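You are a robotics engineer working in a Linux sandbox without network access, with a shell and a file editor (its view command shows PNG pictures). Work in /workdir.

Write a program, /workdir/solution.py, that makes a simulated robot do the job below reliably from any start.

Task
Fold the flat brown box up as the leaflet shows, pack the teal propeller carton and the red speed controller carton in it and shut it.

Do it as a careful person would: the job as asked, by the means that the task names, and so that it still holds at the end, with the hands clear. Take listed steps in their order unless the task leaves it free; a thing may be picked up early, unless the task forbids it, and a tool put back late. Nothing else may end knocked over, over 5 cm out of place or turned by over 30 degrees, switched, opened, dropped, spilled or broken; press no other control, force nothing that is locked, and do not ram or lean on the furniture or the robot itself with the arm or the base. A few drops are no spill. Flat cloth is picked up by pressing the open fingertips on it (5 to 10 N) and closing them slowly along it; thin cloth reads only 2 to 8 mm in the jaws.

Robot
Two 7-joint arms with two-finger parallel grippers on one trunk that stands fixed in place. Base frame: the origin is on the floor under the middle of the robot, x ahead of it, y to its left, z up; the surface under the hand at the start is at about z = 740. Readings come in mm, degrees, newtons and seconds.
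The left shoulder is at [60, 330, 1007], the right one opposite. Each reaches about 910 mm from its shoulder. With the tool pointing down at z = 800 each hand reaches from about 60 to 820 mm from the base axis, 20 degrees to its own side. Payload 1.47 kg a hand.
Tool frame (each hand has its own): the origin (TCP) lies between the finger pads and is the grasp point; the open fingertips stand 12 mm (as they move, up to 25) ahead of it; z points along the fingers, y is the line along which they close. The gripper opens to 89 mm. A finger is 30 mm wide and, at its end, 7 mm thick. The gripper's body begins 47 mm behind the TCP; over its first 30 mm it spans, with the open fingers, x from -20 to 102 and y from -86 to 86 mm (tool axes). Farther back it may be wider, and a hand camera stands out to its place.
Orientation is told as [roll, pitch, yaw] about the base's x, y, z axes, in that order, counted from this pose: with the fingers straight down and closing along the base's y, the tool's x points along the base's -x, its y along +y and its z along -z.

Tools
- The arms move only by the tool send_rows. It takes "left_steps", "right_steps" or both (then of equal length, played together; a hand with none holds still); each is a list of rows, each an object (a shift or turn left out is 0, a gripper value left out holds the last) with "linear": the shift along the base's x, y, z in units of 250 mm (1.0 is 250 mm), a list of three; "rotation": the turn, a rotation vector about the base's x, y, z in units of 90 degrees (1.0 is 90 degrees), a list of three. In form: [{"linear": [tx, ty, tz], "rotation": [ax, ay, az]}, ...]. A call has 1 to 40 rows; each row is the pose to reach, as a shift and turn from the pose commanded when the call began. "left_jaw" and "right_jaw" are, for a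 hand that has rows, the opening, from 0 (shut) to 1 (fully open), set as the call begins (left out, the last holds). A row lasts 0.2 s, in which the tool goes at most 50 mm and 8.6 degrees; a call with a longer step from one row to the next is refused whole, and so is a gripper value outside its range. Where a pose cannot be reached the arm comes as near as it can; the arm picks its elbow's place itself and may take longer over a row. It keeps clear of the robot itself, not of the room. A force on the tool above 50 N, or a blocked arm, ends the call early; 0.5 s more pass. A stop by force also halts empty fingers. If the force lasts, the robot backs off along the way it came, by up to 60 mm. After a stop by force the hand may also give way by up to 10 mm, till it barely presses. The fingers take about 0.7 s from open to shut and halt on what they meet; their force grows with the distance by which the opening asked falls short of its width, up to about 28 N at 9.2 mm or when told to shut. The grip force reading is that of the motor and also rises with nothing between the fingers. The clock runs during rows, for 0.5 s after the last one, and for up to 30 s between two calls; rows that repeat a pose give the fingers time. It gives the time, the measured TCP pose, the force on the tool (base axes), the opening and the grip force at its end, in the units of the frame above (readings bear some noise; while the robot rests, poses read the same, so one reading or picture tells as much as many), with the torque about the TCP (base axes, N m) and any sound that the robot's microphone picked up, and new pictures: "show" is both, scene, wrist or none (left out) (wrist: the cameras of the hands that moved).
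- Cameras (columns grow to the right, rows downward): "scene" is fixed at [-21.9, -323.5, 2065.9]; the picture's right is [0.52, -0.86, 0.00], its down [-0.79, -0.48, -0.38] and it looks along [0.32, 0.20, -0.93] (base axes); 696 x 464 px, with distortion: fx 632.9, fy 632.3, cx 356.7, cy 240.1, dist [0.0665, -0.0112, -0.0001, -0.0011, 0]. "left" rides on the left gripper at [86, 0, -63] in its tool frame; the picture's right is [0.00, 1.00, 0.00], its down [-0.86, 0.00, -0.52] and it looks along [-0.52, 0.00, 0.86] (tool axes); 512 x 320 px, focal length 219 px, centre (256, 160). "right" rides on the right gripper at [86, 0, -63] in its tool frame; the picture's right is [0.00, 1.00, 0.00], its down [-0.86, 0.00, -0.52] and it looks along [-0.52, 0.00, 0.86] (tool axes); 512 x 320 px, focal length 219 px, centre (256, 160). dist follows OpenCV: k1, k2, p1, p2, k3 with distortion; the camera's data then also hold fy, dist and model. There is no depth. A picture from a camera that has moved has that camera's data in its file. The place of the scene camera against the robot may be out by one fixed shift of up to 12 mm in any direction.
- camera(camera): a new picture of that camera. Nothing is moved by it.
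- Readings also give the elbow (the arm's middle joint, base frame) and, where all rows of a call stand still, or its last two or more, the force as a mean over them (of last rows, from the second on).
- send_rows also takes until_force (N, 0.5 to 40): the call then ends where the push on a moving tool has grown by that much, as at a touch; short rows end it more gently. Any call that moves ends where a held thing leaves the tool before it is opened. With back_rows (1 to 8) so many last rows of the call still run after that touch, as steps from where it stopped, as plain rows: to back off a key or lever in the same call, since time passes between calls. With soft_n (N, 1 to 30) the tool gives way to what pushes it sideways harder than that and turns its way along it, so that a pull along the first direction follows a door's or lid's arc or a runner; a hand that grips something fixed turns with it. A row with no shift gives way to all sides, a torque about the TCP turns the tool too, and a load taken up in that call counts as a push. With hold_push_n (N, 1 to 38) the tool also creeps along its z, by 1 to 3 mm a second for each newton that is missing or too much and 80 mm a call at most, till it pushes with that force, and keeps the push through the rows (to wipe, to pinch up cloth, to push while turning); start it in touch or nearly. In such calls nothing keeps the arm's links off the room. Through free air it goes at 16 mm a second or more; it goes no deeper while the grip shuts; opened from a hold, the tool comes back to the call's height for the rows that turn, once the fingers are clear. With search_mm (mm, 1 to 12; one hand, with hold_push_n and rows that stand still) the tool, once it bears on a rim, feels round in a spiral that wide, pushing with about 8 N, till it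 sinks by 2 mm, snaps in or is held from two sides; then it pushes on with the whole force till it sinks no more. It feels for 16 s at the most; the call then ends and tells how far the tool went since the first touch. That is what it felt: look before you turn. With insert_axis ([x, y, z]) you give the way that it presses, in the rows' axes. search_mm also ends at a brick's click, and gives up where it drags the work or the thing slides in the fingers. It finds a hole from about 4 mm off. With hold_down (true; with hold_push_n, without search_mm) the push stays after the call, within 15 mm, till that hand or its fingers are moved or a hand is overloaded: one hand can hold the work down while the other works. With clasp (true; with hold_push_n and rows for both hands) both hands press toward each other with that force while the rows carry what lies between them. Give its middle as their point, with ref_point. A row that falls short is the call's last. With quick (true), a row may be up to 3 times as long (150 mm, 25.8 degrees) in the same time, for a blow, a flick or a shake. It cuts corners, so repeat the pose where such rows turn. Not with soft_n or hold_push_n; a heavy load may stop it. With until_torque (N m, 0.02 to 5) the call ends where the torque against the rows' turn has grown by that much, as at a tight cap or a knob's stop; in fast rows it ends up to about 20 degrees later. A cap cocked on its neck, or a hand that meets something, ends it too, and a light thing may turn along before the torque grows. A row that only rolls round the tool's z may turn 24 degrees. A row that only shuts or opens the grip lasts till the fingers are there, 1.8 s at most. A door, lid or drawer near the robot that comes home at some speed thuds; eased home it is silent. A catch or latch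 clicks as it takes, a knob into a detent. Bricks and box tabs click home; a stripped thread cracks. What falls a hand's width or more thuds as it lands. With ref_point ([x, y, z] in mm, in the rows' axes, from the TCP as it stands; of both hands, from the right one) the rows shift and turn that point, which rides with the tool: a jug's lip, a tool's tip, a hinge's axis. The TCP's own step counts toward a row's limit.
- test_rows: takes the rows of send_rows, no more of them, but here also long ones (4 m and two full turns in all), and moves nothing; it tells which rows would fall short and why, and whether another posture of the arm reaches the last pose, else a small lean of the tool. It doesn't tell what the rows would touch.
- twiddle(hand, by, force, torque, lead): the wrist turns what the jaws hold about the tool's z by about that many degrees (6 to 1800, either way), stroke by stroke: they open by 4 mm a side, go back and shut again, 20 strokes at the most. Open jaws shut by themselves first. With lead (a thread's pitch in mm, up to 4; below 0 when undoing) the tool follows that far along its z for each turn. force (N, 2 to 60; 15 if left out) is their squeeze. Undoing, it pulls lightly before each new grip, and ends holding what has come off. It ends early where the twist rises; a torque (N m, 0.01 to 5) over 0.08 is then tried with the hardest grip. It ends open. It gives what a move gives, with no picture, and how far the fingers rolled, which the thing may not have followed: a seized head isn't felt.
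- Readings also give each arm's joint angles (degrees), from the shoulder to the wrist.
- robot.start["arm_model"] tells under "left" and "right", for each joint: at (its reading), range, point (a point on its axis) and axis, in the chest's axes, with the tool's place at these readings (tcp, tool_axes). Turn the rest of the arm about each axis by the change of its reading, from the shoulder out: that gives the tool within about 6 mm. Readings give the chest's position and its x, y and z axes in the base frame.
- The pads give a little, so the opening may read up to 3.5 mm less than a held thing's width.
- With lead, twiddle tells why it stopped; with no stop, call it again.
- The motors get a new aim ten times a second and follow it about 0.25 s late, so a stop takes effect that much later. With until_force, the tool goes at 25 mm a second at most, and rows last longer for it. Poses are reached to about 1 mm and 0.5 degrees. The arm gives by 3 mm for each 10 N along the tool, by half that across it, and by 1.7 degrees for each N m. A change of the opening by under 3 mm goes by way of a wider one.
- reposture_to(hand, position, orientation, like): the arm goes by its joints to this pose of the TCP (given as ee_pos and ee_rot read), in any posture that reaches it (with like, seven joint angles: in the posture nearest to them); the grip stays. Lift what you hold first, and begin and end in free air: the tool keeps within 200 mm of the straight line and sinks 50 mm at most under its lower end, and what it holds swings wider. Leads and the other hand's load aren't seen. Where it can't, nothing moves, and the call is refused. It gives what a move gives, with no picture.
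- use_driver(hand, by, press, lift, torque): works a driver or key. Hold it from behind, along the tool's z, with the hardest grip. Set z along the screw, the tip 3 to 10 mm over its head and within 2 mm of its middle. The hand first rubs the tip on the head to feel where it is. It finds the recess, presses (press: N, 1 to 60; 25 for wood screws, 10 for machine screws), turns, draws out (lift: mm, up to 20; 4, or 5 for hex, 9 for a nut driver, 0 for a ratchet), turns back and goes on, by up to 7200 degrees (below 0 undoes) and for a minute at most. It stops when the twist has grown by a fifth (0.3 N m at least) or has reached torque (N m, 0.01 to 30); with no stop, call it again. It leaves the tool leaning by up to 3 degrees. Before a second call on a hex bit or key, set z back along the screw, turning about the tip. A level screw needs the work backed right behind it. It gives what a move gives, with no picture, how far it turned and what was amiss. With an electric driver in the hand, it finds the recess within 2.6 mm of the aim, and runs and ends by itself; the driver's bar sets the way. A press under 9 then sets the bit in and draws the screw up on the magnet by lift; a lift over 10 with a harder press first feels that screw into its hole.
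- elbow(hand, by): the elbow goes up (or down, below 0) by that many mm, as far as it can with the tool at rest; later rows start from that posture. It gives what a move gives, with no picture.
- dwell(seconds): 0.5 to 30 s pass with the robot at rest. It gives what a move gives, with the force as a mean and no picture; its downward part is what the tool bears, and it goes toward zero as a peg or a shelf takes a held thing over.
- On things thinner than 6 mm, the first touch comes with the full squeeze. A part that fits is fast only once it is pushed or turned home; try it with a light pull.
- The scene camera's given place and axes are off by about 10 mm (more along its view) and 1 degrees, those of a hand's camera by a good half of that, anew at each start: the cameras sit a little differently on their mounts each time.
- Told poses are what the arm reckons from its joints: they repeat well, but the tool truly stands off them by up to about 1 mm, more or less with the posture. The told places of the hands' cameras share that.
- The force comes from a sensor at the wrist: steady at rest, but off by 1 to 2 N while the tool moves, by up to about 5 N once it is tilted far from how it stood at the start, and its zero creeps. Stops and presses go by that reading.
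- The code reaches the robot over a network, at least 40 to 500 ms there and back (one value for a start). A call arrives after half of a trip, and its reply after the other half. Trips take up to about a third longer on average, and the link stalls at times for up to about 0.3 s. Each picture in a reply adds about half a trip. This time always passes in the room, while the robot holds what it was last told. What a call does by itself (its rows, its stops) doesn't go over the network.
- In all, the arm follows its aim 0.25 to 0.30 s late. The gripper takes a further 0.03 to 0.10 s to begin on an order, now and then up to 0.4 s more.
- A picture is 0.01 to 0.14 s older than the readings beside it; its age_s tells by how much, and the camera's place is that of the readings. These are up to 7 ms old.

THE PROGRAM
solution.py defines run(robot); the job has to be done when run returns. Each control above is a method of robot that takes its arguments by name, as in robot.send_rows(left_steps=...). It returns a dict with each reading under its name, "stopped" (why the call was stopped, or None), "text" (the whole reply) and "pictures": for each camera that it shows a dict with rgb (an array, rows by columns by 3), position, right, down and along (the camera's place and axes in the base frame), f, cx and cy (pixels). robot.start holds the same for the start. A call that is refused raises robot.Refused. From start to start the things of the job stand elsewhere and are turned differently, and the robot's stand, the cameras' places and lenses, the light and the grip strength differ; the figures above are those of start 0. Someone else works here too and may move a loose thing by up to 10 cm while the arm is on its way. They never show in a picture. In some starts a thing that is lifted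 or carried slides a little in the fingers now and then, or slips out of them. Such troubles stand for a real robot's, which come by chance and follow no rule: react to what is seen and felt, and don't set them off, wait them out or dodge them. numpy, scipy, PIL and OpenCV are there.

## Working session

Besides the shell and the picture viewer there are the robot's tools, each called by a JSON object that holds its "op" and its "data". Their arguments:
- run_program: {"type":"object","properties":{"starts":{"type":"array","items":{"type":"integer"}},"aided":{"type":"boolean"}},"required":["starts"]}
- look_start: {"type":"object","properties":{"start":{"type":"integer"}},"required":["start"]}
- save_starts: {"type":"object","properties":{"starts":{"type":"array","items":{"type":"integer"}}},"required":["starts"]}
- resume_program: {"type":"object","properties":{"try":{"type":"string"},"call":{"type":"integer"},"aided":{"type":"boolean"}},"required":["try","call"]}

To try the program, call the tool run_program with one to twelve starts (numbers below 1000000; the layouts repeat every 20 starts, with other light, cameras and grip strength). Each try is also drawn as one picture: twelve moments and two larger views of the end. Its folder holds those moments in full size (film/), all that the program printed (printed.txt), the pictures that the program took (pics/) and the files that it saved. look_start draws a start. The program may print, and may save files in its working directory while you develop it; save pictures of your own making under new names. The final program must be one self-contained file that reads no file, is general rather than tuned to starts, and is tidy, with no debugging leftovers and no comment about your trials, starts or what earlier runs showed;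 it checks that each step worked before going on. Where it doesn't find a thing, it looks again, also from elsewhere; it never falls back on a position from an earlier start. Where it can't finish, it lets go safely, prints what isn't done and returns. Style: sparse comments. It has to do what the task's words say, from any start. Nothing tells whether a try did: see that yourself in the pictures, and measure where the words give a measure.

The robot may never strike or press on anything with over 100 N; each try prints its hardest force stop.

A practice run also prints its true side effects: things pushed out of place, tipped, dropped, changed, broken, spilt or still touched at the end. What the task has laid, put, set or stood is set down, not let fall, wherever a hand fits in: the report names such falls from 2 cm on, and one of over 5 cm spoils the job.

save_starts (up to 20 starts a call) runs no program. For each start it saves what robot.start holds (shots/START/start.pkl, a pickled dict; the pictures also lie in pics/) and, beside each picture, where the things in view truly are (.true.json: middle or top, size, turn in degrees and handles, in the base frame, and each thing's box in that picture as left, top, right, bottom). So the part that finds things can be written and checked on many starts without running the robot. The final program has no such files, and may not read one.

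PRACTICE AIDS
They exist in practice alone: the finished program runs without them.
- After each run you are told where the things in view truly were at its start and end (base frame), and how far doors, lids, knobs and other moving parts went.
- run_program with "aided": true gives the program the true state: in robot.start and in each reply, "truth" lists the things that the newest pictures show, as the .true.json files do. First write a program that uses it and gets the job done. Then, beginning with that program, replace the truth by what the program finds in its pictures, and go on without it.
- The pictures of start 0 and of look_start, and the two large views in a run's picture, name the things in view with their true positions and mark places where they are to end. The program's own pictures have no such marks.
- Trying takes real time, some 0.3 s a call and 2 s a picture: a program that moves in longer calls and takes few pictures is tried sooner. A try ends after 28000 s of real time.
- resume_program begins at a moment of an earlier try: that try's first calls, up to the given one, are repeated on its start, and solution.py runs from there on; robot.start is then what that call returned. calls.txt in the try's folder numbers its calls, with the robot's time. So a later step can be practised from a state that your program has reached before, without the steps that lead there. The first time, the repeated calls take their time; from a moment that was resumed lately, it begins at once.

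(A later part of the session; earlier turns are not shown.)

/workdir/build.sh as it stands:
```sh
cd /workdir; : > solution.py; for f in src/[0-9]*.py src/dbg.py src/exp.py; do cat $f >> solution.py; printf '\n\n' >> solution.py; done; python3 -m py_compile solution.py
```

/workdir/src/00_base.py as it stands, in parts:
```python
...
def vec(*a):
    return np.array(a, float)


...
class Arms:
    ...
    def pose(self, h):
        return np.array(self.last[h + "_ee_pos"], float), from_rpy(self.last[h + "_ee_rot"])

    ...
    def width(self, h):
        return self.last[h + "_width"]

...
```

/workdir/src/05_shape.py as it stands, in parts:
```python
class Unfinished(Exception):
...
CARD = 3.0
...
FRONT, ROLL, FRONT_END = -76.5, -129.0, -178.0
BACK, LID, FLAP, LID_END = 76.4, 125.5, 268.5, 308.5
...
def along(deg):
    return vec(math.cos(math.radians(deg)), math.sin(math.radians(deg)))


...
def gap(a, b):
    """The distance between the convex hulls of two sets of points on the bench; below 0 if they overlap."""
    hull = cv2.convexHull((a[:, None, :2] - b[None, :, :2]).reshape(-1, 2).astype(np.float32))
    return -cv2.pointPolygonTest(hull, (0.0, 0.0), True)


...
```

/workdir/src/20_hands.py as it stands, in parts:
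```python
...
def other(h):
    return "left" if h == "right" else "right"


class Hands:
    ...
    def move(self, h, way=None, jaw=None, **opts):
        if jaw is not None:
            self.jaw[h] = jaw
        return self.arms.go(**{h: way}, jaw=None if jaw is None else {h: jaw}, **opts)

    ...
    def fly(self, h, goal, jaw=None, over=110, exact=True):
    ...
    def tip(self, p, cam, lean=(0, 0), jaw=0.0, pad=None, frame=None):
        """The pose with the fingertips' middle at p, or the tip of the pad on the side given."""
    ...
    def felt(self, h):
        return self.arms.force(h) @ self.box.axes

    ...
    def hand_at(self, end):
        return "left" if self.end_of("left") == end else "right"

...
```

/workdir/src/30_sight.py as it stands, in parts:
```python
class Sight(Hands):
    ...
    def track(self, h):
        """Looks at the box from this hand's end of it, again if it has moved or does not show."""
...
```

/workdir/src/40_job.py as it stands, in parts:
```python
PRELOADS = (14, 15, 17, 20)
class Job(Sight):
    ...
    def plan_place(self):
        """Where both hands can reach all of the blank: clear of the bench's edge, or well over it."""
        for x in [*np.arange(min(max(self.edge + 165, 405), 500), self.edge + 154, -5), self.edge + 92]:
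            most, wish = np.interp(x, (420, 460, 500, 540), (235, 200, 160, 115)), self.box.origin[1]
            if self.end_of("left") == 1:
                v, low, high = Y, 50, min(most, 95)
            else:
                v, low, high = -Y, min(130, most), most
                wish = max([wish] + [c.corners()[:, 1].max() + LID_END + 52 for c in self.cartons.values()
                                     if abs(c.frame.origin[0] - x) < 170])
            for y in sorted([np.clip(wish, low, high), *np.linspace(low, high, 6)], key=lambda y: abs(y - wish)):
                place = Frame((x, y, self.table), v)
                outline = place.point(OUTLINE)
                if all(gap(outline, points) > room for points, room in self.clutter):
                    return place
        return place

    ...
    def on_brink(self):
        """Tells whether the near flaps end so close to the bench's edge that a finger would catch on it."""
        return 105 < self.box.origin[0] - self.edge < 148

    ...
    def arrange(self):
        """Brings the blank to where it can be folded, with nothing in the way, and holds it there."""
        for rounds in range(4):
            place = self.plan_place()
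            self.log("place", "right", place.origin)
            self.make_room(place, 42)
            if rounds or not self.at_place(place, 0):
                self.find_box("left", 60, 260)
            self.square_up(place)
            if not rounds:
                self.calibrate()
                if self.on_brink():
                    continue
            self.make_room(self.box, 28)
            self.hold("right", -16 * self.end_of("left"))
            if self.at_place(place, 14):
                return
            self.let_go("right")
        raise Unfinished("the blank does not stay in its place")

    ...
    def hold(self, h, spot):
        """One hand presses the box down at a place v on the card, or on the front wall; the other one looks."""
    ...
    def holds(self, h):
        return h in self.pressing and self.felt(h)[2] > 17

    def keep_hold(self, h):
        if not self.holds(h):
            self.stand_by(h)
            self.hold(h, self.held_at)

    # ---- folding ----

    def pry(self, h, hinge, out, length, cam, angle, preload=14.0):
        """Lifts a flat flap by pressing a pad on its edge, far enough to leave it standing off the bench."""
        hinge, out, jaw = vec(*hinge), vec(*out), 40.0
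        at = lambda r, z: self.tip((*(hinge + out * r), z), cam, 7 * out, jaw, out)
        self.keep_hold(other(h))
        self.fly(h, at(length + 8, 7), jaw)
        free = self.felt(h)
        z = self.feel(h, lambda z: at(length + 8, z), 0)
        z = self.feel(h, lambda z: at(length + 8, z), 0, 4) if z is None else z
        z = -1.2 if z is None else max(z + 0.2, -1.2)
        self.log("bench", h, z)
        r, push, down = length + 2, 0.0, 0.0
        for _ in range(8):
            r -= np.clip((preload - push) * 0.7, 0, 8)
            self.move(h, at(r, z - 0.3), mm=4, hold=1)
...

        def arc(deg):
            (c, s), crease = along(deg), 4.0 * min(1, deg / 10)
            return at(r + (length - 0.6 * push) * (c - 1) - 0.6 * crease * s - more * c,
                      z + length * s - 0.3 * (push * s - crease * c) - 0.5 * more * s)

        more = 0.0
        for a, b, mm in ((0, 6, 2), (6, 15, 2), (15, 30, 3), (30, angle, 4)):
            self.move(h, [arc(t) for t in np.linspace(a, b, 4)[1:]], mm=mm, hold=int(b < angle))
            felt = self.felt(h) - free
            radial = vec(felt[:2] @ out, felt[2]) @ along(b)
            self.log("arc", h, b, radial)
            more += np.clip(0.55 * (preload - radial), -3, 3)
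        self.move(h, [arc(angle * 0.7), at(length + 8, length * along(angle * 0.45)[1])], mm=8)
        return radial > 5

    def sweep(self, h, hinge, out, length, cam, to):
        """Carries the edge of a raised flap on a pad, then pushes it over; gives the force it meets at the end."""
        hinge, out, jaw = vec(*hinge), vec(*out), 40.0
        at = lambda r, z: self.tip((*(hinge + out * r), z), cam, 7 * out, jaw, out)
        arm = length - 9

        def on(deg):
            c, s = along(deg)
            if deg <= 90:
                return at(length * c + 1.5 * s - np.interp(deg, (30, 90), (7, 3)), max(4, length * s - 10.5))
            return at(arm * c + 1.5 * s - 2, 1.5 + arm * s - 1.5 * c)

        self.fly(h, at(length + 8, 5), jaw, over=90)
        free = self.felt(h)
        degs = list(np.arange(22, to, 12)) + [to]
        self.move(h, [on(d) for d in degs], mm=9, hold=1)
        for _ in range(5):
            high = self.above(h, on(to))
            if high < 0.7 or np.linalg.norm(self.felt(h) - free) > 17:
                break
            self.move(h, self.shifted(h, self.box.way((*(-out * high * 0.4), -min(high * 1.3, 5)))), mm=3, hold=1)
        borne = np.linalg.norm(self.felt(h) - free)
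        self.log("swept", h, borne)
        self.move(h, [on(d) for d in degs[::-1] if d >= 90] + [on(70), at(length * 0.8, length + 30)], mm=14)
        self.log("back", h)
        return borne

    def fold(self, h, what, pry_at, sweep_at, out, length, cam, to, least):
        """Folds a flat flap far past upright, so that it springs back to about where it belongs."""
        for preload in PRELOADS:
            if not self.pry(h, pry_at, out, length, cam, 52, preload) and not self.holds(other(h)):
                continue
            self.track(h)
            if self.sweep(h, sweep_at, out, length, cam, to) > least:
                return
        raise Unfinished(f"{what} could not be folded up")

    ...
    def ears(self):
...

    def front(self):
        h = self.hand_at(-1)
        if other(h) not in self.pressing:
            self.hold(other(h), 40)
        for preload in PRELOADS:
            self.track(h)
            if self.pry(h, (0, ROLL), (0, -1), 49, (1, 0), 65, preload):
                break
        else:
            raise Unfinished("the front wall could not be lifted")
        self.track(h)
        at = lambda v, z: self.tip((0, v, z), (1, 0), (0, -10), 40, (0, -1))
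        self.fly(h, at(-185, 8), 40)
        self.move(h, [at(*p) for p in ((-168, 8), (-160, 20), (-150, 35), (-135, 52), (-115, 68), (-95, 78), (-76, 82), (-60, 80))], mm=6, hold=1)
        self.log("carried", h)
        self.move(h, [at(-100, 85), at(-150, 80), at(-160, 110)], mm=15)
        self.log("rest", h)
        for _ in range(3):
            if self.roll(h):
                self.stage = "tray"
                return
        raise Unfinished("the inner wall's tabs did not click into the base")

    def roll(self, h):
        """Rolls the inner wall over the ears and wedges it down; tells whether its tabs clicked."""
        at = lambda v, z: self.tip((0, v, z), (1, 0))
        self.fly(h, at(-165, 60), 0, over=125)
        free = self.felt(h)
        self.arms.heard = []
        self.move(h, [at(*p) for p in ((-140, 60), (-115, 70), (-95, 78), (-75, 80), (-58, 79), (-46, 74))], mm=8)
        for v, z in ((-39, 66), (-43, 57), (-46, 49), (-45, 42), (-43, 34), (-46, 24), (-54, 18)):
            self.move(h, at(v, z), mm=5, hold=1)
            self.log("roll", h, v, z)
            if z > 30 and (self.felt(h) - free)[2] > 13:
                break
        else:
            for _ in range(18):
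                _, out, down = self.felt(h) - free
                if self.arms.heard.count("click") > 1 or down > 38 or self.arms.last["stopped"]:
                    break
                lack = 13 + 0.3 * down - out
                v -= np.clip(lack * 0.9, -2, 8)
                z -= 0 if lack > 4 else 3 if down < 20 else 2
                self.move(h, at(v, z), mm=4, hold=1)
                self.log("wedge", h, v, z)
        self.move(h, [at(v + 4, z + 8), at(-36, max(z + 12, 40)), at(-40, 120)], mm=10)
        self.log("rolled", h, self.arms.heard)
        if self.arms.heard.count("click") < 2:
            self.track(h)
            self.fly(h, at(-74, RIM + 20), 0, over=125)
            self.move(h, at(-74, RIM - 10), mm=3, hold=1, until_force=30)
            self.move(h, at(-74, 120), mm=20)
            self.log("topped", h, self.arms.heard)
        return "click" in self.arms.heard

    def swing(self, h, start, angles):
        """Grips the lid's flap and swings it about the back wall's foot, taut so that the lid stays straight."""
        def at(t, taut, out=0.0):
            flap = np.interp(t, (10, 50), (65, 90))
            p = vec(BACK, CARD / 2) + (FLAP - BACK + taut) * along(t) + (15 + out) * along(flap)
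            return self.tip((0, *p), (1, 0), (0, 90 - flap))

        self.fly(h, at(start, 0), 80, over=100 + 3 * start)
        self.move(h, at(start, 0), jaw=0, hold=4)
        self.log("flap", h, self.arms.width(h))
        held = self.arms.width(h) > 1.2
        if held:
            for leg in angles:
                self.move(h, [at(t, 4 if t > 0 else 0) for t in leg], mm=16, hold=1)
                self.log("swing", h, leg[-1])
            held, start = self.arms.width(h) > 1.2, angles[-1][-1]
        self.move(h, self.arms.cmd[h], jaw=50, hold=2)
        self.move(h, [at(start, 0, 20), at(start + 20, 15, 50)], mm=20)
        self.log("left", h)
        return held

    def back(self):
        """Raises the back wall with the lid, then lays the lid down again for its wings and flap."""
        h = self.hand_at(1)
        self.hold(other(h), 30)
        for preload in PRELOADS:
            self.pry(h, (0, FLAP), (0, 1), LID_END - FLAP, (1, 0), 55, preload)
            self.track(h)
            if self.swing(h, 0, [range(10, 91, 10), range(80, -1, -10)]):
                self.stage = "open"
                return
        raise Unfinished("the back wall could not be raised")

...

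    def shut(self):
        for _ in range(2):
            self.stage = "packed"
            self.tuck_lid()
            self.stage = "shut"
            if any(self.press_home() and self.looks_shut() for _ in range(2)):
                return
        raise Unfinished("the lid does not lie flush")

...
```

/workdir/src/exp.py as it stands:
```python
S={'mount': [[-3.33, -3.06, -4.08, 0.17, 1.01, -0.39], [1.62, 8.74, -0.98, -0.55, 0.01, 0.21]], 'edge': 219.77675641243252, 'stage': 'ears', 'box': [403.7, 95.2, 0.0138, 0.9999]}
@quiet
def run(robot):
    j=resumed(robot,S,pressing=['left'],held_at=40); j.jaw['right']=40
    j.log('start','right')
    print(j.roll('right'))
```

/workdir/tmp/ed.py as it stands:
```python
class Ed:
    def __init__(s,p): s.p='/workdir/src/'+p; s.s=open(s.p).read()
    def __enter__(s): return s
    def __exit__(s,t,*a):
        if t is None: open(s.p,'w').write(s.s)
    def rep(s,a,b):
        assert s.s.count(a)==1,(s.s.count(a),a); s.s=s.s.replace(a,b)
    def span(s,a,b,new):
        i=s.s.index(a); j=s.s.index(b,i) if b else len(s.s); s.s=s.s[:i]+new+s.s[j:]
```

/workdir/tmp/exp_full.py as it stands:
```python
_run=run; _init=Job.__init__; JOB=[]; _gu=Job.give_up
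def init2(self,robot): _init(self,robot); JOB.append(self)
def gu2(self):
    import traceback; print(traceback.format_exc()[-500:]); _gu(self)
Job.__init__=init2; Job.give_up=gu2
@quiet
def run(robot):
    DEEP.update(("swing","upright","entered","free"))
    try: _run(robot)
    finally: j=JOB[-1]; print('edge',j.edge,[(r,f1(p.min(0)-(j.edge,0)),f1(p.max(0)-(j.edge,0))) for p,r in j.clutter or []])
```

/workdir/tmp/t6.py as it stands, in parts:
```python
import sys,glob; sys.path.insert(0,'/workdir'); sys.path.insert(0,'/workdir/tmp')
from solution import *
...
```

```bash
cd /workdir && cp -r src old/src_ctx7 && cat > tmp/e1.py <<'E'
import sys; sys.path.insert(0,'/workdir/tmp')
from ed import Ed
with Ed('40_job.py') as e:
    e.rep("""        for x in [*np.arange(min(max(self.edge + 165, 405), 500), self.edge + 154, -5), self.edge + 92]:
""","""        inside = np.arange(min(max(self.edge + 166, 405), 500), self.edge + 161, -5)
        for x, share in [*((x, 1) for x in inside), *((x, 0.75) for x in inside[-1:]), (self.edge + 92, 1)]:
""")
    e.rep("if all(gap(outline, points) > room for points, room in self.clutter):","if all(gap(outline, points) > share * room for points, room in self.clutter):")
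    e.rep("self.edge < 148","self.edge < 157")
    e.rep("""            self.hold(h, self.held_at)

""","""            self.hold(h, self.held_at)

    def check(self, h):
        \"\"\"Renews the other hand's hold if it was lost, and looks where the box is.\"\"\"
        self.keep_hold(other(h))
        self.track(h)

""")
    e.rep("""        self.move(h, [on(d) for d in degs], mm=9, hold=1)
""","""        if self.move(h, [on(d) for d in degs], mm=9, hold=1):
            self.move(h, at(length + 8, length + 30), mm=14)
            return 0.0
""")
    e.rep("""            self.move(h, [arc(t) for t in np.linspace(a, b, 4)[1:]], mm=mm, hold=int(b < angle))
""","""            if self.move(h, [arc(t) for t in np.linspace(a, b, 4)[1:]], mm=mm, hold=int(b < angle)):
                self.move(h, at(length + 10, 40), mm=12)
                return False
""")
    e.rep("""                continue
            self.track(h)
            if self.sweep(""","""                continue
            self.check(h)
            if self.sweep(""")
    e.rep("""                    self.keep_hold(other(h))
                    self.track(h)
                    if self.ear""","""                    self.check(h)
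                    if self.ear""")
    e.span("    def front(self):","    def roll(self, h):","""    def front(self):
        h = self.hand_at(-1)
        if other(h) not in self.pressing:
            self.hold(other(h), 40)
        for preload in PRELOADS:
            self.check(h)
            if self.pry(h, (0, ROLL), (0, -1), 49, (1, 0), 65, preload):
                break
        else:
            raise Unfinished("the front wall could not be lifted")
        for _ in range(4):
            self.check(h)
            self.lift_front(h)
            if self.holds(other(h)) and self.roll(h):
                self.stage = "tray"
                return
        raise Unfinished("the inner wall's tabs did not click into the base")

    def lift_front(self, h):
        \"\"\"Carries the inner wall's edge up on a pad till the front wall stands against the ears.\"\"\"
        at = lambda v, z: self.tip((0, v, z), (1, 0), (0, -10), 40, (0, -1))
        self.fly(h, at(-185, 8), 40)
        way = ((-168, 8), (-160, 20), (-150, 35), (-135, 52), (-115, 68), (-95, 78), (-76, 82), (-60, 80))
        stopped = self.move(h, [at(*p) for p in way], mm=6, hold=1)
        self.log("carried", h)
        self.move(h, [at(*p) for p in ((-100, 85), (-150, 80)) if not stopped] + [at(-160, 110)], mm=15)
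        self.log("rest", h)

""")
    e.rep("""            if z > 30 and (self.felt(h) - free)[2] > 13:
""","""            if z > 30 and (self.felt(h) - free)[2] > 13 or not self.holds(other(h)):
""")
    e.rep("""        if self.arms.heard.count("click") < 2:
            self.track(h)
""","""        clicks = self.arms.heard.count("click")
        if clicks == 1 or not clicks and self.holds(other(h)):
            self.check(h)
""")
    e.span("    def swing(self, h, start, angles):","    def back(self):","""    def swing(self, h):
        \"\"\"Grips the lid's flap and swings it up and down about the back wall's foot, taut so that the lid stays straight.\"\"\"
        def at(t, taut, out=0.0):
            flap = np.interp(t, (10, 50), (65, 90))
            p = vec(BACK, CARD / 2) + (FLAP - BACK + taut) * along(t) + (15 + out) * along(flap)
            return self.tip((0, *p), (1, 0), (0, 90 - flap))

        self.fly(h, at(0, 0), 80, over=100)
        self.move(h, at(0, 0), jaw=0, hold=4)
        self.log("flap", h, self.arms.width(h))
        done = self.arms.width(h) > 1.2
        if done:
            arc = [at(0, 0)] + [at(t, 4) for t in range(10, 91, 10)]
            done = not self.move(h, arc[1:], mm=16, hold=1) and self.arms.width(h) > 1.2
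            self.log("swing", h)
            top = self.arms.cmd[h][0][2] - 1
            self.move(h, [pose for pose in arc[:0:-1] if pose[0][2] < top] + arc[:1], mm=16, hold=1)
            self.log("swing", h)
        self.move(h, self.arms.cmd[h], jaw=50, hold=2)
        self.move(h, [at(0, 0, 20), at(20, 15, 50)], mm=20)
        self.log("left", h)
        return done

""")
    e.rep("""            self.track(h)
            if self.swing(h, 0, [range(10, 91, 10), range(80, -1, -10)]):
""","""            self.check(h)
            if self.swing(h):
""")
    e.rep("""        self.track(h)
        if self.sweep(h, (0, FLAP)""","""        self.check(h)
        if self.sweep(h, (0, FLAP)""")
    e.rep("""    def shut(self):
        for _ in range(2):""","""    def shut(self):
        for _ in range(3):""")
E
python3 tmp/e1.py && cp tmp/exp_full.py src/exp.py && bash build.sh && echo ok && sed -n '/    def front(self)/,/    def back(self)/p' src/40_job.py | head -90
```

```text
ok
    def front(self):
        h = self.hand_at(-1)
        if other(h) not in self.pressing:
            self.hold(other(h), 40)
        for preload in PRELOADS:
            self.check(h)
            if self.pry(h, (0, ROLL), (0, -1), 49, (1, 0), 65, preload):
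                break
        else:
            raise Unfinished("the front wall could not be lifted")
        for _ in range(4):
            self.check(h)
            self.lift_front(h)
            if self.holds(other(h)) and self.roll(h):
                self.stage = "tray"
                return
        raise Unfinished("the inner wall's tabs did not click into the base")

    def lift_front(self, h):
        """Carries the inner wall's edge up on a pad till the front wall stands against the ears."""
        at = lambda v, z: self.tip((0, v, z), (1, 0), (0, -10), 40, (0, -1))
        self.fly(h, at(-185, 8), 40)
        way = ((-168, 8), (-160, 20), (-150, 35), (-135, 52), (-115, 68), (-95, 78), (-76, 82), (-60, 80))
        stopped = self.move(h, [at(*p) for p in way], mm=6, hold=1)
        self.log("carried", h)
        self.move(h, [at(*p) for p in ((-100, 85), (-150, 80)) if not stopped] + [at(-160, 110)], mm=15)
        self.log("rest", h)

    def roll(self, h):
        """Rolls the inner wall over the ears and wedges it down; tells whether its tabs clicked."""
        at = lambda v, z: self.tip((0, v, z), (1, 0))
        self.fly(h, at(-165, 60), 0, over=125)
        free = self.felt(h)
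        self.arms.heard = []
        self.move(h, [at(*p) for p in ((-140, 60), (-115, 70), (-95, 78), (-75, 80), (-58, 79), (-46, 74))], mm=8)
        for v, z in ((-39, 66), (-43, 57), (-46, 49), (-45, 42), (-43, 34), (-46, 24), (-54, 18)):
            self.move(h, at(v, z), mm=5, hold=1)
            self.log("roll", h, v, z)
            if z > 30 and (self.felt(h) - free)[2] > 13 or not self.holds(other(h)):
                break
        else:
            for _ in range(18):
                _, out, down = self.felt(h) - free
                if self.arms.heard.count("click") > 1 or down > 38 or self.arms.last["stopped"]:
                    break
                lack = 13 + 0.3 * down - out
                v -= np.clip(lack * 0.9, -2, 8)
                z -= 0 if lack > 4 else 3 if down < 20 else 2
                self.move(h, at(v, z), mm=4, hold=1)
                self.log("wedge", h, v, z)
        self.move(h, [at(v + 4, z + 8), at(-36, max(z + 12, 40)), at(-40, 120)], mm=10)
        self.log("rolled", h, self.arms.heard)
        clicks = self.arms.heard.count("click")
        if clicks == 1 or not clicks and self.holds(other(h)):
            self.check(h)
            self.fly(h, at(-74, RIM + 20), 0, over=125)
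            self.move(h, at(-74, RIM - 10), mm=3, hold=1, until_force=30)
            self.move(h, at(-74, 120), mm=20)
            self.log("topped", h, self.arms.heard)
        return "click" in self.arms.heard

    def swing(self, h):
        """Grips the lid's flap and swings it up and down about the back wall's foot, taut so that the lid stays straight."""
        def at(t, taut, out=0.0):
            flap = np.interp(t, (10, 50), (65, 90))
            p = vec(BACK, CARD / 2) + (FLAP - BACK + taut) * along(t) + (15 + out) * along(flap)
            return self.tip((0, *p), (1, 0), (0, 90 - flap))

        self.fly(h, at(0, 0), 80, over=100)
        self.move(h, at(0, 0), jaw=0, hold=4)
        self.log("flap", h, self.arms.width(h))
        done = self.arms.width(h) > 1.2
        if done:
            arc = [at(0, 0)] + [at(t, 4) for t in range(10, 91, 10)]
            done = not self.move(h, arc[1:], mm=16, hold=1) and self.arms.width(h) > 1.2
            self.log("swing", h)
            top = self.arms.cmd[h][0][2] - 1
            self.move(h, [pose for pose in arc[:0:-1] if pose[0][2] < top] + arc[:1], mm=16, hold=1)
            self.log("swing", h)
        self.move(h, self.arms.cmd[h], jaw=50, hold=2)
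        self.move(h, [at(0, 0, 20), at(20, 15, 50)], mm=20)
        self.log("left", h)
        return done

    def back(self):
```

{"op": "run_program", "data": {"starts": [24,34,27,29,44,54], "aided": true}}

```text
start 24: the program ran to its end; ended at 763 s after 431 calls; force stops 0; side effects: none; picture: runs/060_start24/film.png
truly, at the start (base frame, mm): flat brown box middle [411.0, 163.0, 741.0], turned 7.0 degrees; teal propeller carton middle [511.0, -212.0, 750.0], turned -48.0 degrees; flat brown box inside top [411.0, 165.0, 743.0], turned 7.0 degrees; red speed controller carton middle [391.0, -289.0, 750.0], turned 107.0 degrees; flat brown box back wall middle [400.0, 264.0, 741.0], turned to -0.0 degrees (shut 90.0, open 0.0); flat brown box right back ear middle [510.0, 276.0, 741.0], turned to 0.0 degrees (shut 90.0, open 0.0); flat brown box right side middle [522.0, 176.0, 741.0], turned to 0.0 degrees (shut 90.0, open 0.0); flat brown box lid middle [389.0, 359.0, 741.0], turned to 0.0 degrees (shut 90.0, open 0.0); flat brown box right lid wing middle [488.0, 374.0, 741.0], turned to 0.0 degrees (shut 90.0, open 0.0); flat brown box front wall middle [423.0, 63.0, 741.0], turned to -0.0 degrees (shut 90.0, open 0.0); flat brown box right front ear middle [533.0, 74.0, 741.0], turned to -0.0 degrees (shut 90.0, open 0.0); flat brown box left back ear middle [289.0, 251.0, 741.0], turned to 0.0 degrees (shut 90.0, open 0.0); flat brown box left side middle [301.0, 150.0, 741.0], turned to 0.0 degrees (shut 90.0, open 0.0); flat brown box wall top middle [426.0, 35.0, 741.0], turned to -0.0 degrees (shut 90.0, open 0.0); flat brown box left lid wing middle [288.0, 351.0, 741.0], turned to 0.0 degrees (shut 90.0, open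 0.0); flat brown box inner wall middle [429.0, 8.0, 741.0], turned to -0.0 degrees (shut 90.0, open 0.0)
truly, at the end (base frame, mm): flat brown box middle [441.0, 100.0, 741.0], turned -2.0 degrees; flat brown box back wall middle [443.0, 178.0, 766.0], turned to 87.4 degrees (shut 90.0, open 0.0); flat brown box lid middle [441.0, 107.0, 791.0], turned to 91.9 degrees (shut 90.0, open 0.0); flat brown box left lid wing middle [360.0, 106.0, 773.0], turned to 93.6 degrees (shut 90.0, open 0.0); flat brown box left side middle [354.0, 102.0, 766.0], turned to 89.2 degrees (shut 90.0, open 0.0); flat brown box right side middle [528.0, 98.0, 766.0], turned to 89.2 degrees (shut 90.0, open 0.0); flat brown box wall top middle [439.0, 26.0, 791.0], turned to 78.5 degrees (shut 90.0, open 0.0); flat brown box lid flap middle [439.0, 35.0, 772.0], turned to 87.7 degrees (shut 90.0, open 0.0); flat brown box inner wall middle [439.0, 30.0, 768.0], turned to 100.5 degrees (shut 90.0, open 0.0); flat brown box front wall middle [439.0, 23.0, 766.0], turned to 89.5 degrees (shut 90.0, open 0.0); box leaflet middle [758.0, -14.0, 873.0], turned -74.0 degrees; landing pad middle [716.0, 520.0, 741.0], its own corners [[558.0, 687.0, 741.0], [555.0, 360.0, 741.0], [885.0, 362.0, 741.0], [775.0, 543.0, 741.0]], 88% lying open
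truly, parts that move: flat brown box back wall turns from 90 (shut) to 0 (open) degrees: -0 at the start, -0 to 90.6 on the way, 87.4 at the end; flat brown box right back ear turns from 90 (shut) to 0 (open) degrees: 0 at the start, -76.1 to 172.1 on the way, 90 at the end; flat brown box right side turns from 90 (shut) to 0 (open) degrees: 0 at the start, 0 to 160.4 on the way, 89.2 at the end; flat brown box lid turns from 90 (shut) to 0 (open) degrees: 0 at the start, -0.6 to 91.9 on the way, 91.9 at the end; flat brown box right lid wing turns from 90 (shut) to 0 (open) degrees: 0 at the start, 0 to 172 on the way, 94 at the end; flat brown box front wall turns from 90 (shut) to 0 (open) degrees: -0 at the start, -0.2 to 90.8 on the way, 89.5 at the end; flat brown box right front ear turns from 90 (shut) to 0 (open) degrees: -0 at the start, -76.2 to 172.1 on the way, 89.6 at the end; flat brown box left back ear turns from 90 (shut) to 0 (open) degrees: 0 at the start, -77 to 172.1 on the way, 90.1 at the end

start 34: the program ran to its end; ended at 787 s after 499 calls; force stops 1, the hardest at 50 N; side effects: none; picture: runs/060_start34/film.png
truly, at the start (base frame, mm): flat brown box middle [394.0, 178.0, 741.0], turned 24.0 degrees; teal propeller carton middle [321.0, -86.0, 750.0], turned -62.0 degrees; flat brown box inside top [393.0, 180.0, 743.0], turned 24.0 degrees; red speed controller carton middle [534.0, -105.0, 750.0], turned -101.0 degrees; box leaflet middle [686.0, 23.0, 873.0], turned -93.0 degrees; flat brown box inner wall middle [459.0, 35.0, 741.0], turned to -0.0 degrees (shut 90.0, open 0.0); flat brown box back wall middle [352.0, 270.0, 741.0], turned to -0.0 degrees (shut 90.0, open 0.0); flat brown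 box right side middle [495.0, 224.0, 741.0], turned to -0.0 degrees (shut 90.0, open 0.0); flat brown box wall top middle [447.0, 60.0, 741.0], turned to -0.0 degrees (shut 90.0, open 0.0); flat brown box right back ear middle [454.0, 315.0, 741.0], turned to 0.0 degrees (shut 90.0, open 0.0); flat brown box front wall middle [436.0, 86.0, 741.0], turned to -0.0 degrees (shut 90.0, open 0.0); flat brown box left side middle [293.0, 132.0, 741.0], turned to 0.0 degrees (shut 90.0, open 0.0); flat brown box right front ear middle [537.0, 130.0, 741.0], turned to -0.0 degrees (shut 90.0, open 0.0); flat brown box left back ear middle [251.0, 224.0, 741.0], turned to 0.0 degrees (shut 90.0, open 0.0); flat brown box left front ear middle [335.0, 39.0, 741.0], turned to -0.0 degrees (shut 90.0, open 0.0); flat brown box lid middle [313.0, 358.0, 741.0], turned to -0.0 degrees (shut 90.0, open 0.0)
truly, at the end (base frame, mm): flat brown box middle [411.0, 96.0, 741.0], turned -1.0 degrees; flat brown box back wall middle [412.0, 174.0, 766.0], turned to 87.4 degrees (shut 90.0, open 0.0); flat brown box lid middle [411.0, 103.0, 791.0], turned to 92.0 degrees (shut 90.0, open 0.0); flat brown box left lid wing middle [329.0, 102.0, 773.0], turned to 89.6 degrees (shut 90.0, open 0.0); flat brown box left side middle [324.0, 98.0, 766.0], turned to 89.2 degrees (shut 90.0, open 0.0); flat brown box right side middle [497.0, 95.0, 766.0], turned to 89.2 degrees (shut 90.0, open 0.0); flat brown box wall top middle [409.0, 23.0, 791.0], turned to 79.3 degrees (shut 90.0, open 0.0); flat brown box lid flap middle [409.0, 31.0, 772.0], turned to 87.6 degrees (shut 90.0, open 0.0); flat brown box inner wall middle [409.0, 27.0, 768.0], turned to 99.7 degrees (shut 90.0, open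 0.0); flat brown box front wall middle [409.0, 19.0, 766.0], turned to 89.5 degrees (shut 90.0, open 0.0); box leaflet middle [686.0, 23.0, 873.0], turned -93.0 degrees; landing pad middle [666.0, 620.0, 741.0], its own corners [[508.0, 787.0, 741.0], [505.0, 460.0, 741.0], [835.0, 462.0, 741.0], [725.0, 643.0, 741.0]], 88% lying open
truly, parts that move: flat brown box inner wall turns from 90 (shut) to 0 (open) degrees: -0 at the start, -0 to 124.2 on the way, 99.7 at the end; flat brown box back wall turns from 90 (shut) to 0 (open) degrees: -0 at the start, -0 to 90.6 on the way, 87.4 at the end; flat brown box right side turns from 90 (shut) to 0 (open) degrees: -0 at the start, -0 to 160.1 on the way, 89.2 at the end; flat brown box wall top turns from 90 (shut) to 0 (open) degrees: -0 at the start, -0 to 81.3 on the way, 79.3 at the end; flat brown box right back ear turns from 90 (shut) to 0 (open) degrees: 0 at the start, -74.9 to 172 on the way, 89.6 at the end; flat brown box front wall turns from 90 (shut) to 0 (open) degrees: -0 at the start, -0.2 to 91.5 on the way, 89.5 at the end; flat brown box left side turns from 90 (shut) to 0 (open) degrees: 0 at the start, 0 to 160.6 on the way, 89.2 at the end; flat brown box right front ear turns from 90 (shut) to 0 (open) degrees: -0 at the start, -75 to 172 on the way, 89.6 at the end

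start 27: the program ran to its end; ended at 934 s after 512 calls; force stops 0; side effects: none; picture: runs/060_start27/film.png
truly, at the start (base frame, mm): flat brown box middle [454.0, 142.0, 741.0], turned -152.0 degrees; teal propeller carton middle [604.0, -225.0, 750.0], turned -118.0 degrees; flat brown box inside top [455.0, 141.0, 743.0], turned -152.0 degrees; red speed controller carton middle [378.0, -196.0, 750.0], turned 174.0 degrees; flat brown box front wall middle [407.0, 231.0, 741.0], turned to -0.0 degrees (shut 90.0, open 0.0); flat brown box right side middle [356.0, 90.0, 741.0], turned to 0.0 degrees (shut 90.0, open 0.0); flat brown box back wall middle [502.0, 53.0, 741.0], turned to -0.0 degrees (shut 90.0, open 0.0); flat brown box lid flap middle [591.0, -112.0, 741.0], turned to 0.0 degrees (shut 90.0, open 0.0); flat brown box left side middle [552.0, 195.0, 741.0], turned to 0.0 degrees (shut 90.0, open 0.0); flat brown box wall top middle [393.0, 256.0, 741.0], turned to -0.0 degrees (shut 90.0, open 0.0); flat brown box right front ear middle [308.0, 180.0, 741.0], turned to -0.0 degrees (shut 90.0, open 0.0); flat brown box right back ear middle [404.0, 1.0, 741.0], turned to 0.0 degrees (shut 90.0, open 0.0); flat brown box inner wall middle [380.0, 280.0, 741.0], turned to 0.0 degrees (shut 90.0, open 0.0); flat brown box left front ear middle [504.0, 285.0, 741.0], turned to -0.0 degrees (shut 90.0, open 0.0); flat brown box left back ear middle [600.0, 106.0, 741.0], turned to 0.0 degrees (shut 90.0, open 0.0); flat brown box right lid wing middle [460.0, -82.0, 741.0], turned to 0.0 degrees (shut 90.0, open 0.0)
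truly, at the end (base frame, mm): flat brown box middle [493.0, 177.0, 741.0], turned -180.0 degrees; flat brown box inside top [493.0, 176.0, 743.0], turned -180.0 degrees; flat brown box back wall middle [493.0, 100.0, 766.0], turned to 87.6 degrees (shut 90.0, open 0.0); flat brown box right back ear middle [434.0, 105.0, 766.0], turned to 91.2 degrees (shut 90.0, open 0.0); flat brown box left back ear middle [552.0, 105.0, 766.0], turned to 91.2 degrees (shut 90.0, open 0.0); flat brown box lid middle [493.0, 170.0, 791.0], turned to 91.8 degrees (shut 90.0, open 0.0); flat brown box right lid wing middle [412.0, 174.0, 773.0], turned to 93.6 degrees (shut 90.0, open 0.0); flat brown box left lid wing middle [574.0, 174.0, 773.0], turned to 93.5 degrees (shut 90.0, open 0.0); flat brown box right side middle [406.0, 177.0, 766.0], turned to 89.1 degrees (shut 90.0, open 0.0); flat brown box left side middle [580.0, 178.0, 766.0], turned to 89.1 degrees (shut 90.0, open 0.0); flat brown box wall top middle [493.0, 251.0, 791.0], turned to 78.5 degrees (shut 90.0, open 0.0); flat brown box right front ear middle [435.0, 251.0, 766.0], turned to 89.6 degrees (shut 90.0, open 0.0); flat brown box front wall middle [493.0, 254.0, 766.0], turned to 89.5 degrees (shut 90.0, open 0.0); flat brown box inner wall middle [493.0, 247.0, 768.0], turned to 100.5 degrees (shut 90.0, open 0.0); flat brown box lid flap middle [493.0, 243.0, 772.0], turned to 87.8 degrees (shut 90.0, open 0.0); flat brown box left front ear middle [550.0, 251.0, 766.0], turned to 89.6 degrees (shut 90.0, open 0.0)
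truly, parts that move: flat brown box front wall turns from 90 (shut) to 0 (open) degrees: -0 at the start, -0.1 to 91.4 on the way, 89.5 at the end; flat brown box right side turns from 90 (shut) to 0 (open) degrees: 0 at the start, -0.1 to 160.6 on the way, 89.1 at the end; flat brown box back wall turns from 90 (shut) to 0 (open) degrees: -0 at the start, -0 to 90.6 on the way, 87.6 at the end; flat brown box lid flap turns from 90 (shut) to 0 (open) degrees: 0 at the start, -0.5 to 134.2 on the way, 87.8 at the end; flat brown box left side turns from 90 (shut) to 0 (open) degrees: 0 at the start, 0 to 160 on the way, 89.1 at the end; flat brown box wall top turns from 90 (shut) to 0 (open) degrees: -0 at the start, -0 to 81 on the way, 78.5 at the end; flat brown box right front ear turns from 90 (shut) to 0 (open) degrees: -0 at the start, -76.9 to 172.1 on the way, 89.6 at the end; flat brown box right back ear turns from 90 (shut) to 0 (open) degrees: 0 at the start, -76.8 to 172.1 on the way, 91.2 at the end

start 29: the program ran to its end; ended at 766 s after 468 calls; force stops 0; side effects: none; picture: runs/060_start29/film.png
truly, at the start (base frame, mm): flat brown box middle [470.0, 155.0, 741.0], turned -150.0 degrees; teal propeller carton middle [441.0, -232.0, 750.0], turned -133.0 degrees; flat brown box inside top [471.0, 154.0, 743.0], turned -150.0 degrees; red speed controller carton middle [688.0, -273.0, 750.0], turned 168.0 degrees; flat brown box right side middle [373.0, 100.0, 741.0], turned to 0.0 degrees (shut 90.0, open 0.0); flat brown box back wall middle [520.0, 67.0, 741.0], turned to -0.0 degrees (shut 90.0, open 0.0); flat brown box front wall middle [419.0, 243.0, 741.0], turned to -0.0 degrees (shut 90.0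, open 0.0); flat brown box right back ear middle [424.0, 13.0, 741.0], turned to 0.0 degrees (shut 90.0, open 0.0); flat brown box right front ear middle [322.0, 189.0, 741.0], turned to -0.0 degrees (shut 90.0, open 0.0); flat brown box wall top middle [405.0, 267.0, 741.0], turned to -0.0 degrees (shut 90.0, open 0.0); flat brown box left side middle [566.0, 211.0, 741.0], turned to 0.0 degrees (shut 90.0, open 0.0); flat brown box right lid wing middle [482.0, -69.0, 741.0], turned to 0.0 degrees (shut 90.0, open 0.0); flat brown box inner wall middle [392.0, 291.0, 741.0], turned to 0.0 degrees (shut 90.0, open 0.0); flat brown box left back ear middle [616.0, 123.0, 741.0], turned to 0.0 degrees (shut 90.0, open 0.0); flat brown box left front ear middle [515.0, 299.0, 741.0], turned to -0.0 degrees (shut 90.0, open 0.0); flat brown box lid middle [568.0, -16.0, 741.0], turned to 0.0 degrees (shut 90.0, open 0.0)
truly, at the end (base frame, mm): flat brown box middle [485.0, 173.0, 741.0], turned -178.0 degrees; flat brown box inside top [485.0, 172.0, 743.0], turned -178.0 degrees; flat brown box back wall middle [488.0, 96.0, 766.0], turned to 87.6 degrees (shut 90.0, open 0.0); flat brown box left back ear middle [547.0, 103.0, 766.0], turned to 91.2 degrees (shut 90.0, open 0.0); flat brown box right back ear middle [429.0, 99.0, 766.0], turned to 91.1 degrees (shut 90.0, open 0.0); flat brown box lid middle [486.0, 166.0, 791.0], turned to 91.8 degrees (shut 90.0, open 0.0); flat brown box left lid wing middle [567.0, 172.0, 773.0], turned to 92.1 degrees (shut 90.0, open 0.0); flat brown box right lid wing middle [404.0, 167.0, 773.0], turned to 92.3 degrees (shut 90.0, open 0.0); flat brown box left side middle [572.0, 176.0, 766.0], turned to 89.1 degrees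 (shut 90.0, open 0.0); flat brown box right side middle [399.0, 170.0, 766.0], turned to 89.1 degrees (shut 90.0, open 0.0); flat brown box wall top middle [483.0, 247.0, 791.0], turned to 78.1 degrees (shut 90.0, open 0.0); flat brown box front wall middle [483.0, 250.0, 766.0], turned to 89.6 degrees (shut 90.0, open 0.0); flat brown box right front ear middle [425.0, 245.0, 766.0], turned to 89.6 degrees (shut 90.0, open 0.0); flat brown box inner wall middle [483.0, 243.0, 768.0], turned to 100.9 degrees (shut 90.0, open 0.0); flat brown box lid flap middle [483.0, 239.0, 772.0], turned to 87.8 degrees (shut 90.0, open 0.0); flat brown box left front ear middle [540.0, 249.0, 766.0], turned to 89.6 degrees (shut 90.0, open 0.0)
truly, parts that move: flat brown box right side turns from 90 (shut) to 0 (open) degrees: 0 at the start, 0 to 160.6 on the way, 89.1 at the end; flat brown box back wall turns from 90 (shut) to 0 (open) degrees: -0 at the start, -0 to 90.6 on the way, 87.6 at the end; flat brown box front wall turns from 90 (shut) to 0 (open) degrees: -0 at the start, -0.2 to 91.1 on the way, 89.6 at the end; flat brown box right back ear turns from 90 (shut) to 0 (open) degrees: 0 at the start, -76.7 to 172.1 on the way, 91.1 at the end; flat brown box right front ear turns from 90 (shut) to 0 (open) degrees: -0 at the start, -76.8 to 172.1 on the way, 89.6 at the end; flat brown box wall top turns from 90 (shut) to 0 (open) degrees: -0 at the start, -0 to 80.3 on the way, 78.1 at the end; flat brown box left side turns from 90 (shut) to 0 (open) degrees: 0 at the start, 0 to 159.8 on the way, 89.1 at the end; flat brown box right lid wing turns from 90 (shut) to 0 (open) degrees: 0 at the start, 0 to 171.1 on the way, 92.3 at the end

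start 44: the program ran to its end; ended at 563 s after 340 calls; force stops 2, the hardest at 52 N; side effects: none; picture: runs/060_start44/film.png
truly, at the start (base frame, mm): flat brown box middle [411.0, 163.0, 741.0], turned 7.0 degrees; teal propeller carton middle [511.0, -212.0, 750.0], turned -48.0 degrees; flat brown box inside top [411.0, 165.0, 743.0], turned 7.0 degrees; red speed controller carton middle [391.0, -289.0, 750.0], turned 107.0 degrees; flat brown box front wall middle [423.0, 63.0, 741.0], turned to -0.0 degrees (shut 90.0, open 0.0); flat brown box right side middle [522.0, 176.0, 741.0], turned to 0.0 degrees (shut 90.0, open 0.0); flat brown box wall top middle [426.0, 35.0, 741.0], turned to -0.0 degrees (shut 90.0, open 0.0); flat brown box right front ear middle [533.0, 74.0, 741.0], turned to -0.0 degrees (shut 90.0, open 0.0); flat brown box back wall middle [400.0, 264.0, 741.0], turned to -0.0 degrees (shut 90.0, open 0.0); flat brown box inner wall middle [429.0, 8.0, 741.0], turned to -0.0 degrees (shut 90.0, open 0.0); flat brown box left side middle [301.0, 150.0, 741.0], turned to 0.0 degrees (shut 90.0, open 0.0); flat brown box right back ear middle [510.0, 276.0, 741.0], turned to 0.0 degrees (shut 90.0, open 0.0); flat brown box left front ear middle [313.0, 49.0, 741.0], turned to -0.0 degrees (shut 90.0, open 0.0); flat brown box left back ear middle [289.0, 251.0, 741.0], turned to 0.0 degrees (shut 90.0, open 0.0); flat brown box lid middle [389.0, 359.0, 741.0], turned to 0.0 degrees (shut 90.0, open 0.0); flat brown box right lid wing middle [488.0, 374.0, 741.0], turned to 0.0 degrees (shut 90.0, open 0.0)
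truly, at the end (base frame, mm): flat brown box middle [375.0, 102.0, 742.0], turned 1.0 degrees; teal propeller carton middle [511.0, -212.0, 750.0], turned -48.0 degrees; flat brown box inside top [375.0, 103.0, 743.0], turned 1.0 degrees; red speed controller carton middle [391.0, -289.0, 750.0], turned 107.0 degrees; flat brown box inner wall middle [377.0, -27.0, 789.0], turned to 53.0 degrees (shut 90.0, open 0.0); flat brown box wall top middle [377.0, -23.0, 763.0], turned to 9.7 degrees (shut 90.0, open 0.0); flat brown box right back ear middle [434.0, 174.0, 767.0], turned to 93.1 degrees (shut 90.0, open 0.0); flat brown box left back ear middle [314.0, 173.0, 768.0], turned to 91.9 degrees (shut 90.0, open 0.0); flat brown box front wall middle [377.0, 2.0, 751.0], turned to 23.4 degrees (shut 90.0, open 0.0); flat brown box left front ear middle [317.0, 30.0, 768.0], turned to 93.5 degrees (shut 90.0, open 0.0); flat brown box right front ear middle [435.0, 31.0, 768.0], turned to 93.7 degrees (shut 90.0, open 0.0); flat brown box right side middle [463.0, 103.0, 766.0], turned to 86.9 degrees (shut 90.0, open 0.0); flat brown box back wall middle [374.0, 203.0, 742.0], turned to -0.0 degrees (shut 90.0, open 0.0); flat brown box left side middle [287.0, 100.0, 766.0], turned to 86.5 degrees (shut 90.0, open 0.0); flat brown box lid middle [372.0, 299.0, 742.0], turned to 0.0 degrees (shut 90.0, open 0.0); flat brown box right lid wing middle [473.0, 304.0, 742.0], turned to 0.0 degrees (shut 90.0, open 0.0)
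truly, parts that move: flat brown box front wall turns from 90 (shut) to 0 (open) degrees: -0 at the start, -0.3 to 91.4 on the way, 23.4 at the end; flat brown box right side turns from 90 (shut) to 0 (open) degrees: 0 at the start, -0.1 to 160.5 on the way, 86.9 at the end; flat brown box wall top turns from 90 (shut) to 0 (open) degrees: -0 at the start, -0 to 23 on the way, 9.7 at the end; flat brown box right front ear turns from 90 (shut) to 0 (open) degrees: -0 at the start, -76.4 to 172.1 on the way, 93.7 at the end; flat brown box back wall turns from 90 (shut) to 0 (open) degrees: -0 at the start, -0 to 0.5 on the way, -0 at the end; flat brown box inner wall turns from 90 (shut) to 0 (open) degrees: -0 at the start, -0 to 119.1 on the way, 53 at the end; flat brown box left side turns from 90 (shut) to 0 (open) degrees: 0 at the start, -0.1 to 160.7 on the way, 86.5 at the end; flat brown box right back ear turns from 90 (shut) to 0 (open) degrees: 0 at the start, -76.4 to 172 on the way, 93.1 at the end

start 54: the program ran to its end; ended at 673 s after 417 calls; force stops 1, the hardest at 50 N; side effects: none; picture: runs/060_start54/film.png
truly, at the start (base frame, mm): flat brown box middle [394.0, 178.0, 741.0], turned 24.0 degrees; teal propeller carton middle [321.0, -86.0, 750.0], turned -62.0 degrees; flat brown box inside top [393.0, 179.0, 743.0], turned 24.0 degrees; red speed controller carton middle [534.0, -105.0, 750.0], turned -101.0 degrees; flat brown box inner wall middle [459.0, 35.0, 741.0], turned to -0.0 degrees (shut 90.0, open 0.0); flat brown box back wall middle [352.0, 270.0, 741.0], turned to -0.0 degrees (shut 90.0, open 0.0); box leaflet middle [686.0, 23.0, 873.0], turned -93.0 degrees; flat brown box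 wall top middle [447.0, 60.0, 741.0], turned to -0.0 degrees (shut 90.0, open 0.0); flat brown box right back ear middle [454.0, 315.0, 741.0], turned to 0.0 degrees (shut 90.0, open 0.0); flat brown box left front ear middle [335.0, 39.0, 741.0], turned to -0.0 degrees (shut 90.0, open 0.0); flat brown box front wall middle [436.0, 86.0, 741.0], turned to -0.0 degrees (shut 90.0, open 0.0); flat brown box lid middle [313.0, 358.0, 741.0], turned to -0.0 degrees (shut 90.0, open 0.0); flat brown box right side middle [495.0, 224.0, 741.0], turned to -0.0 degrees (shut 90.0, open 0.0); flat brown box left back ear middle [251.0, 224.0, 741.0], turned to 0.0 degrees (shut 90.0, open 0.0); flat brown box right lid wing middle [403.0, 402.0, 741.0], turned to 0.0 degrees (shut 90.0, open 0.0); flat brown box left side middle [293.0, 132.0, 741.0], turned to 0.0 degrees (shut 90.0, open 0.0)
truly, at the end (base frame, mm): flat brown box middle [395.0, 83.0, 741.0], turned -1.0 degrees; teal propeller carton middle [388.0, -276.0, 750.0], turned -62.0 degrees; flat brown box inside top [395.0, 84.0, 743.0], turned -1.0 degrees; red speed controller carton middle [440.0, -168.0, 750.0], turned -100.0 degrees; flat brown box inner wall middle [393.0, -42.0, 789.0], turned to 60.9 degrees (shut 90.0, open 0.0); flat brown box right front ear middle [453.0, 10.0, 768.0], turned to 93.8 degrees (shut 90.0, open 0.0); flat brown box left front ear middle [335.0, 12.0, 768.0], turned to 93.3 degrees (shut 90.0, open 0.0); flat brown box left back ear middle [336.0, 156.0, 768.0], turned to 92.6 degrees (shut 90.0, open 0.0); flat brown box right back ear middle [458.0, 153.0, 768.0], turned to 93.9 degrees (shut 90.0, open 0.0); flat brown box wall top middle [393.0, -42.0, 763.0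], turned to 9.7 degrees (shut 90.0, open 0.0); flat brown box front wall middle [393.0, -16.0, 751.0], turned to 23.9 degrees (shut 90.0, open 0.0); flat brown box back wall middle [397.0, 184.0, 742.0], turned to 0.1 degrees (shut 90.0, open 0.0); flat brown box right side middle [484.0, 81.0, 766.0], turned to 85.2 degrees (shut 90.0, open 0.0); flat brown box left side middle [307.0, 84.0, 766.0], turned to 85.4 degrees (shut 90.0, open 0.0); flat brown box lid middle [399.0, 280.0, 742.0], turned to -0.2 degrees (shut 90.0, open 0.0); flat brown box left lid wing middle [298.0, 285.0, 742.0], turned to 0.0 degrees (shut 90.0, open 0.0)
truly, parts that move: flat brown box inner wall turns from 90 (shut) to 0 (open) degrees: -0 at the start, -0 to 122.7 on the way, 60.9 at the end; flat brown box back wall turns from 90 (shut) to 0 (open) degrees: -0 at the start, -0 to 0.6 on the way, 0.1 at the end; flat brown box wall top turns from 90 (shut) to 0 (open) degrees: -0 at the start, -0 to 22.9 on the way, 9.7 at the end; flat brown box right back ear turns from 90 (shut) to 0 (open) degrees: 0 at the start, -75 to 172.1 on the way, 93.9 at the end; flat brown box left front ear turns from 90 (shut) to 0 (open) degrees: -0 at the start, -76.7 to 172 on the way, 93.3 at the end; flat brown box front wall turns from 90 (shut) to 0 (open) degrees: -0 at the start, -0.2 to 91.4 on the way, 23.9 at the end; flat brown box lid turns from 90 (shut) to 0 (open) degrees: -0 at the start, -0.6 to -0 on the way, -0.2 at the end; flat brown box right side turns from 90 (shut) to 0 (open) degrees: -0 at the start, -0 to 160.1 on the way, 85.2 at the end
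```

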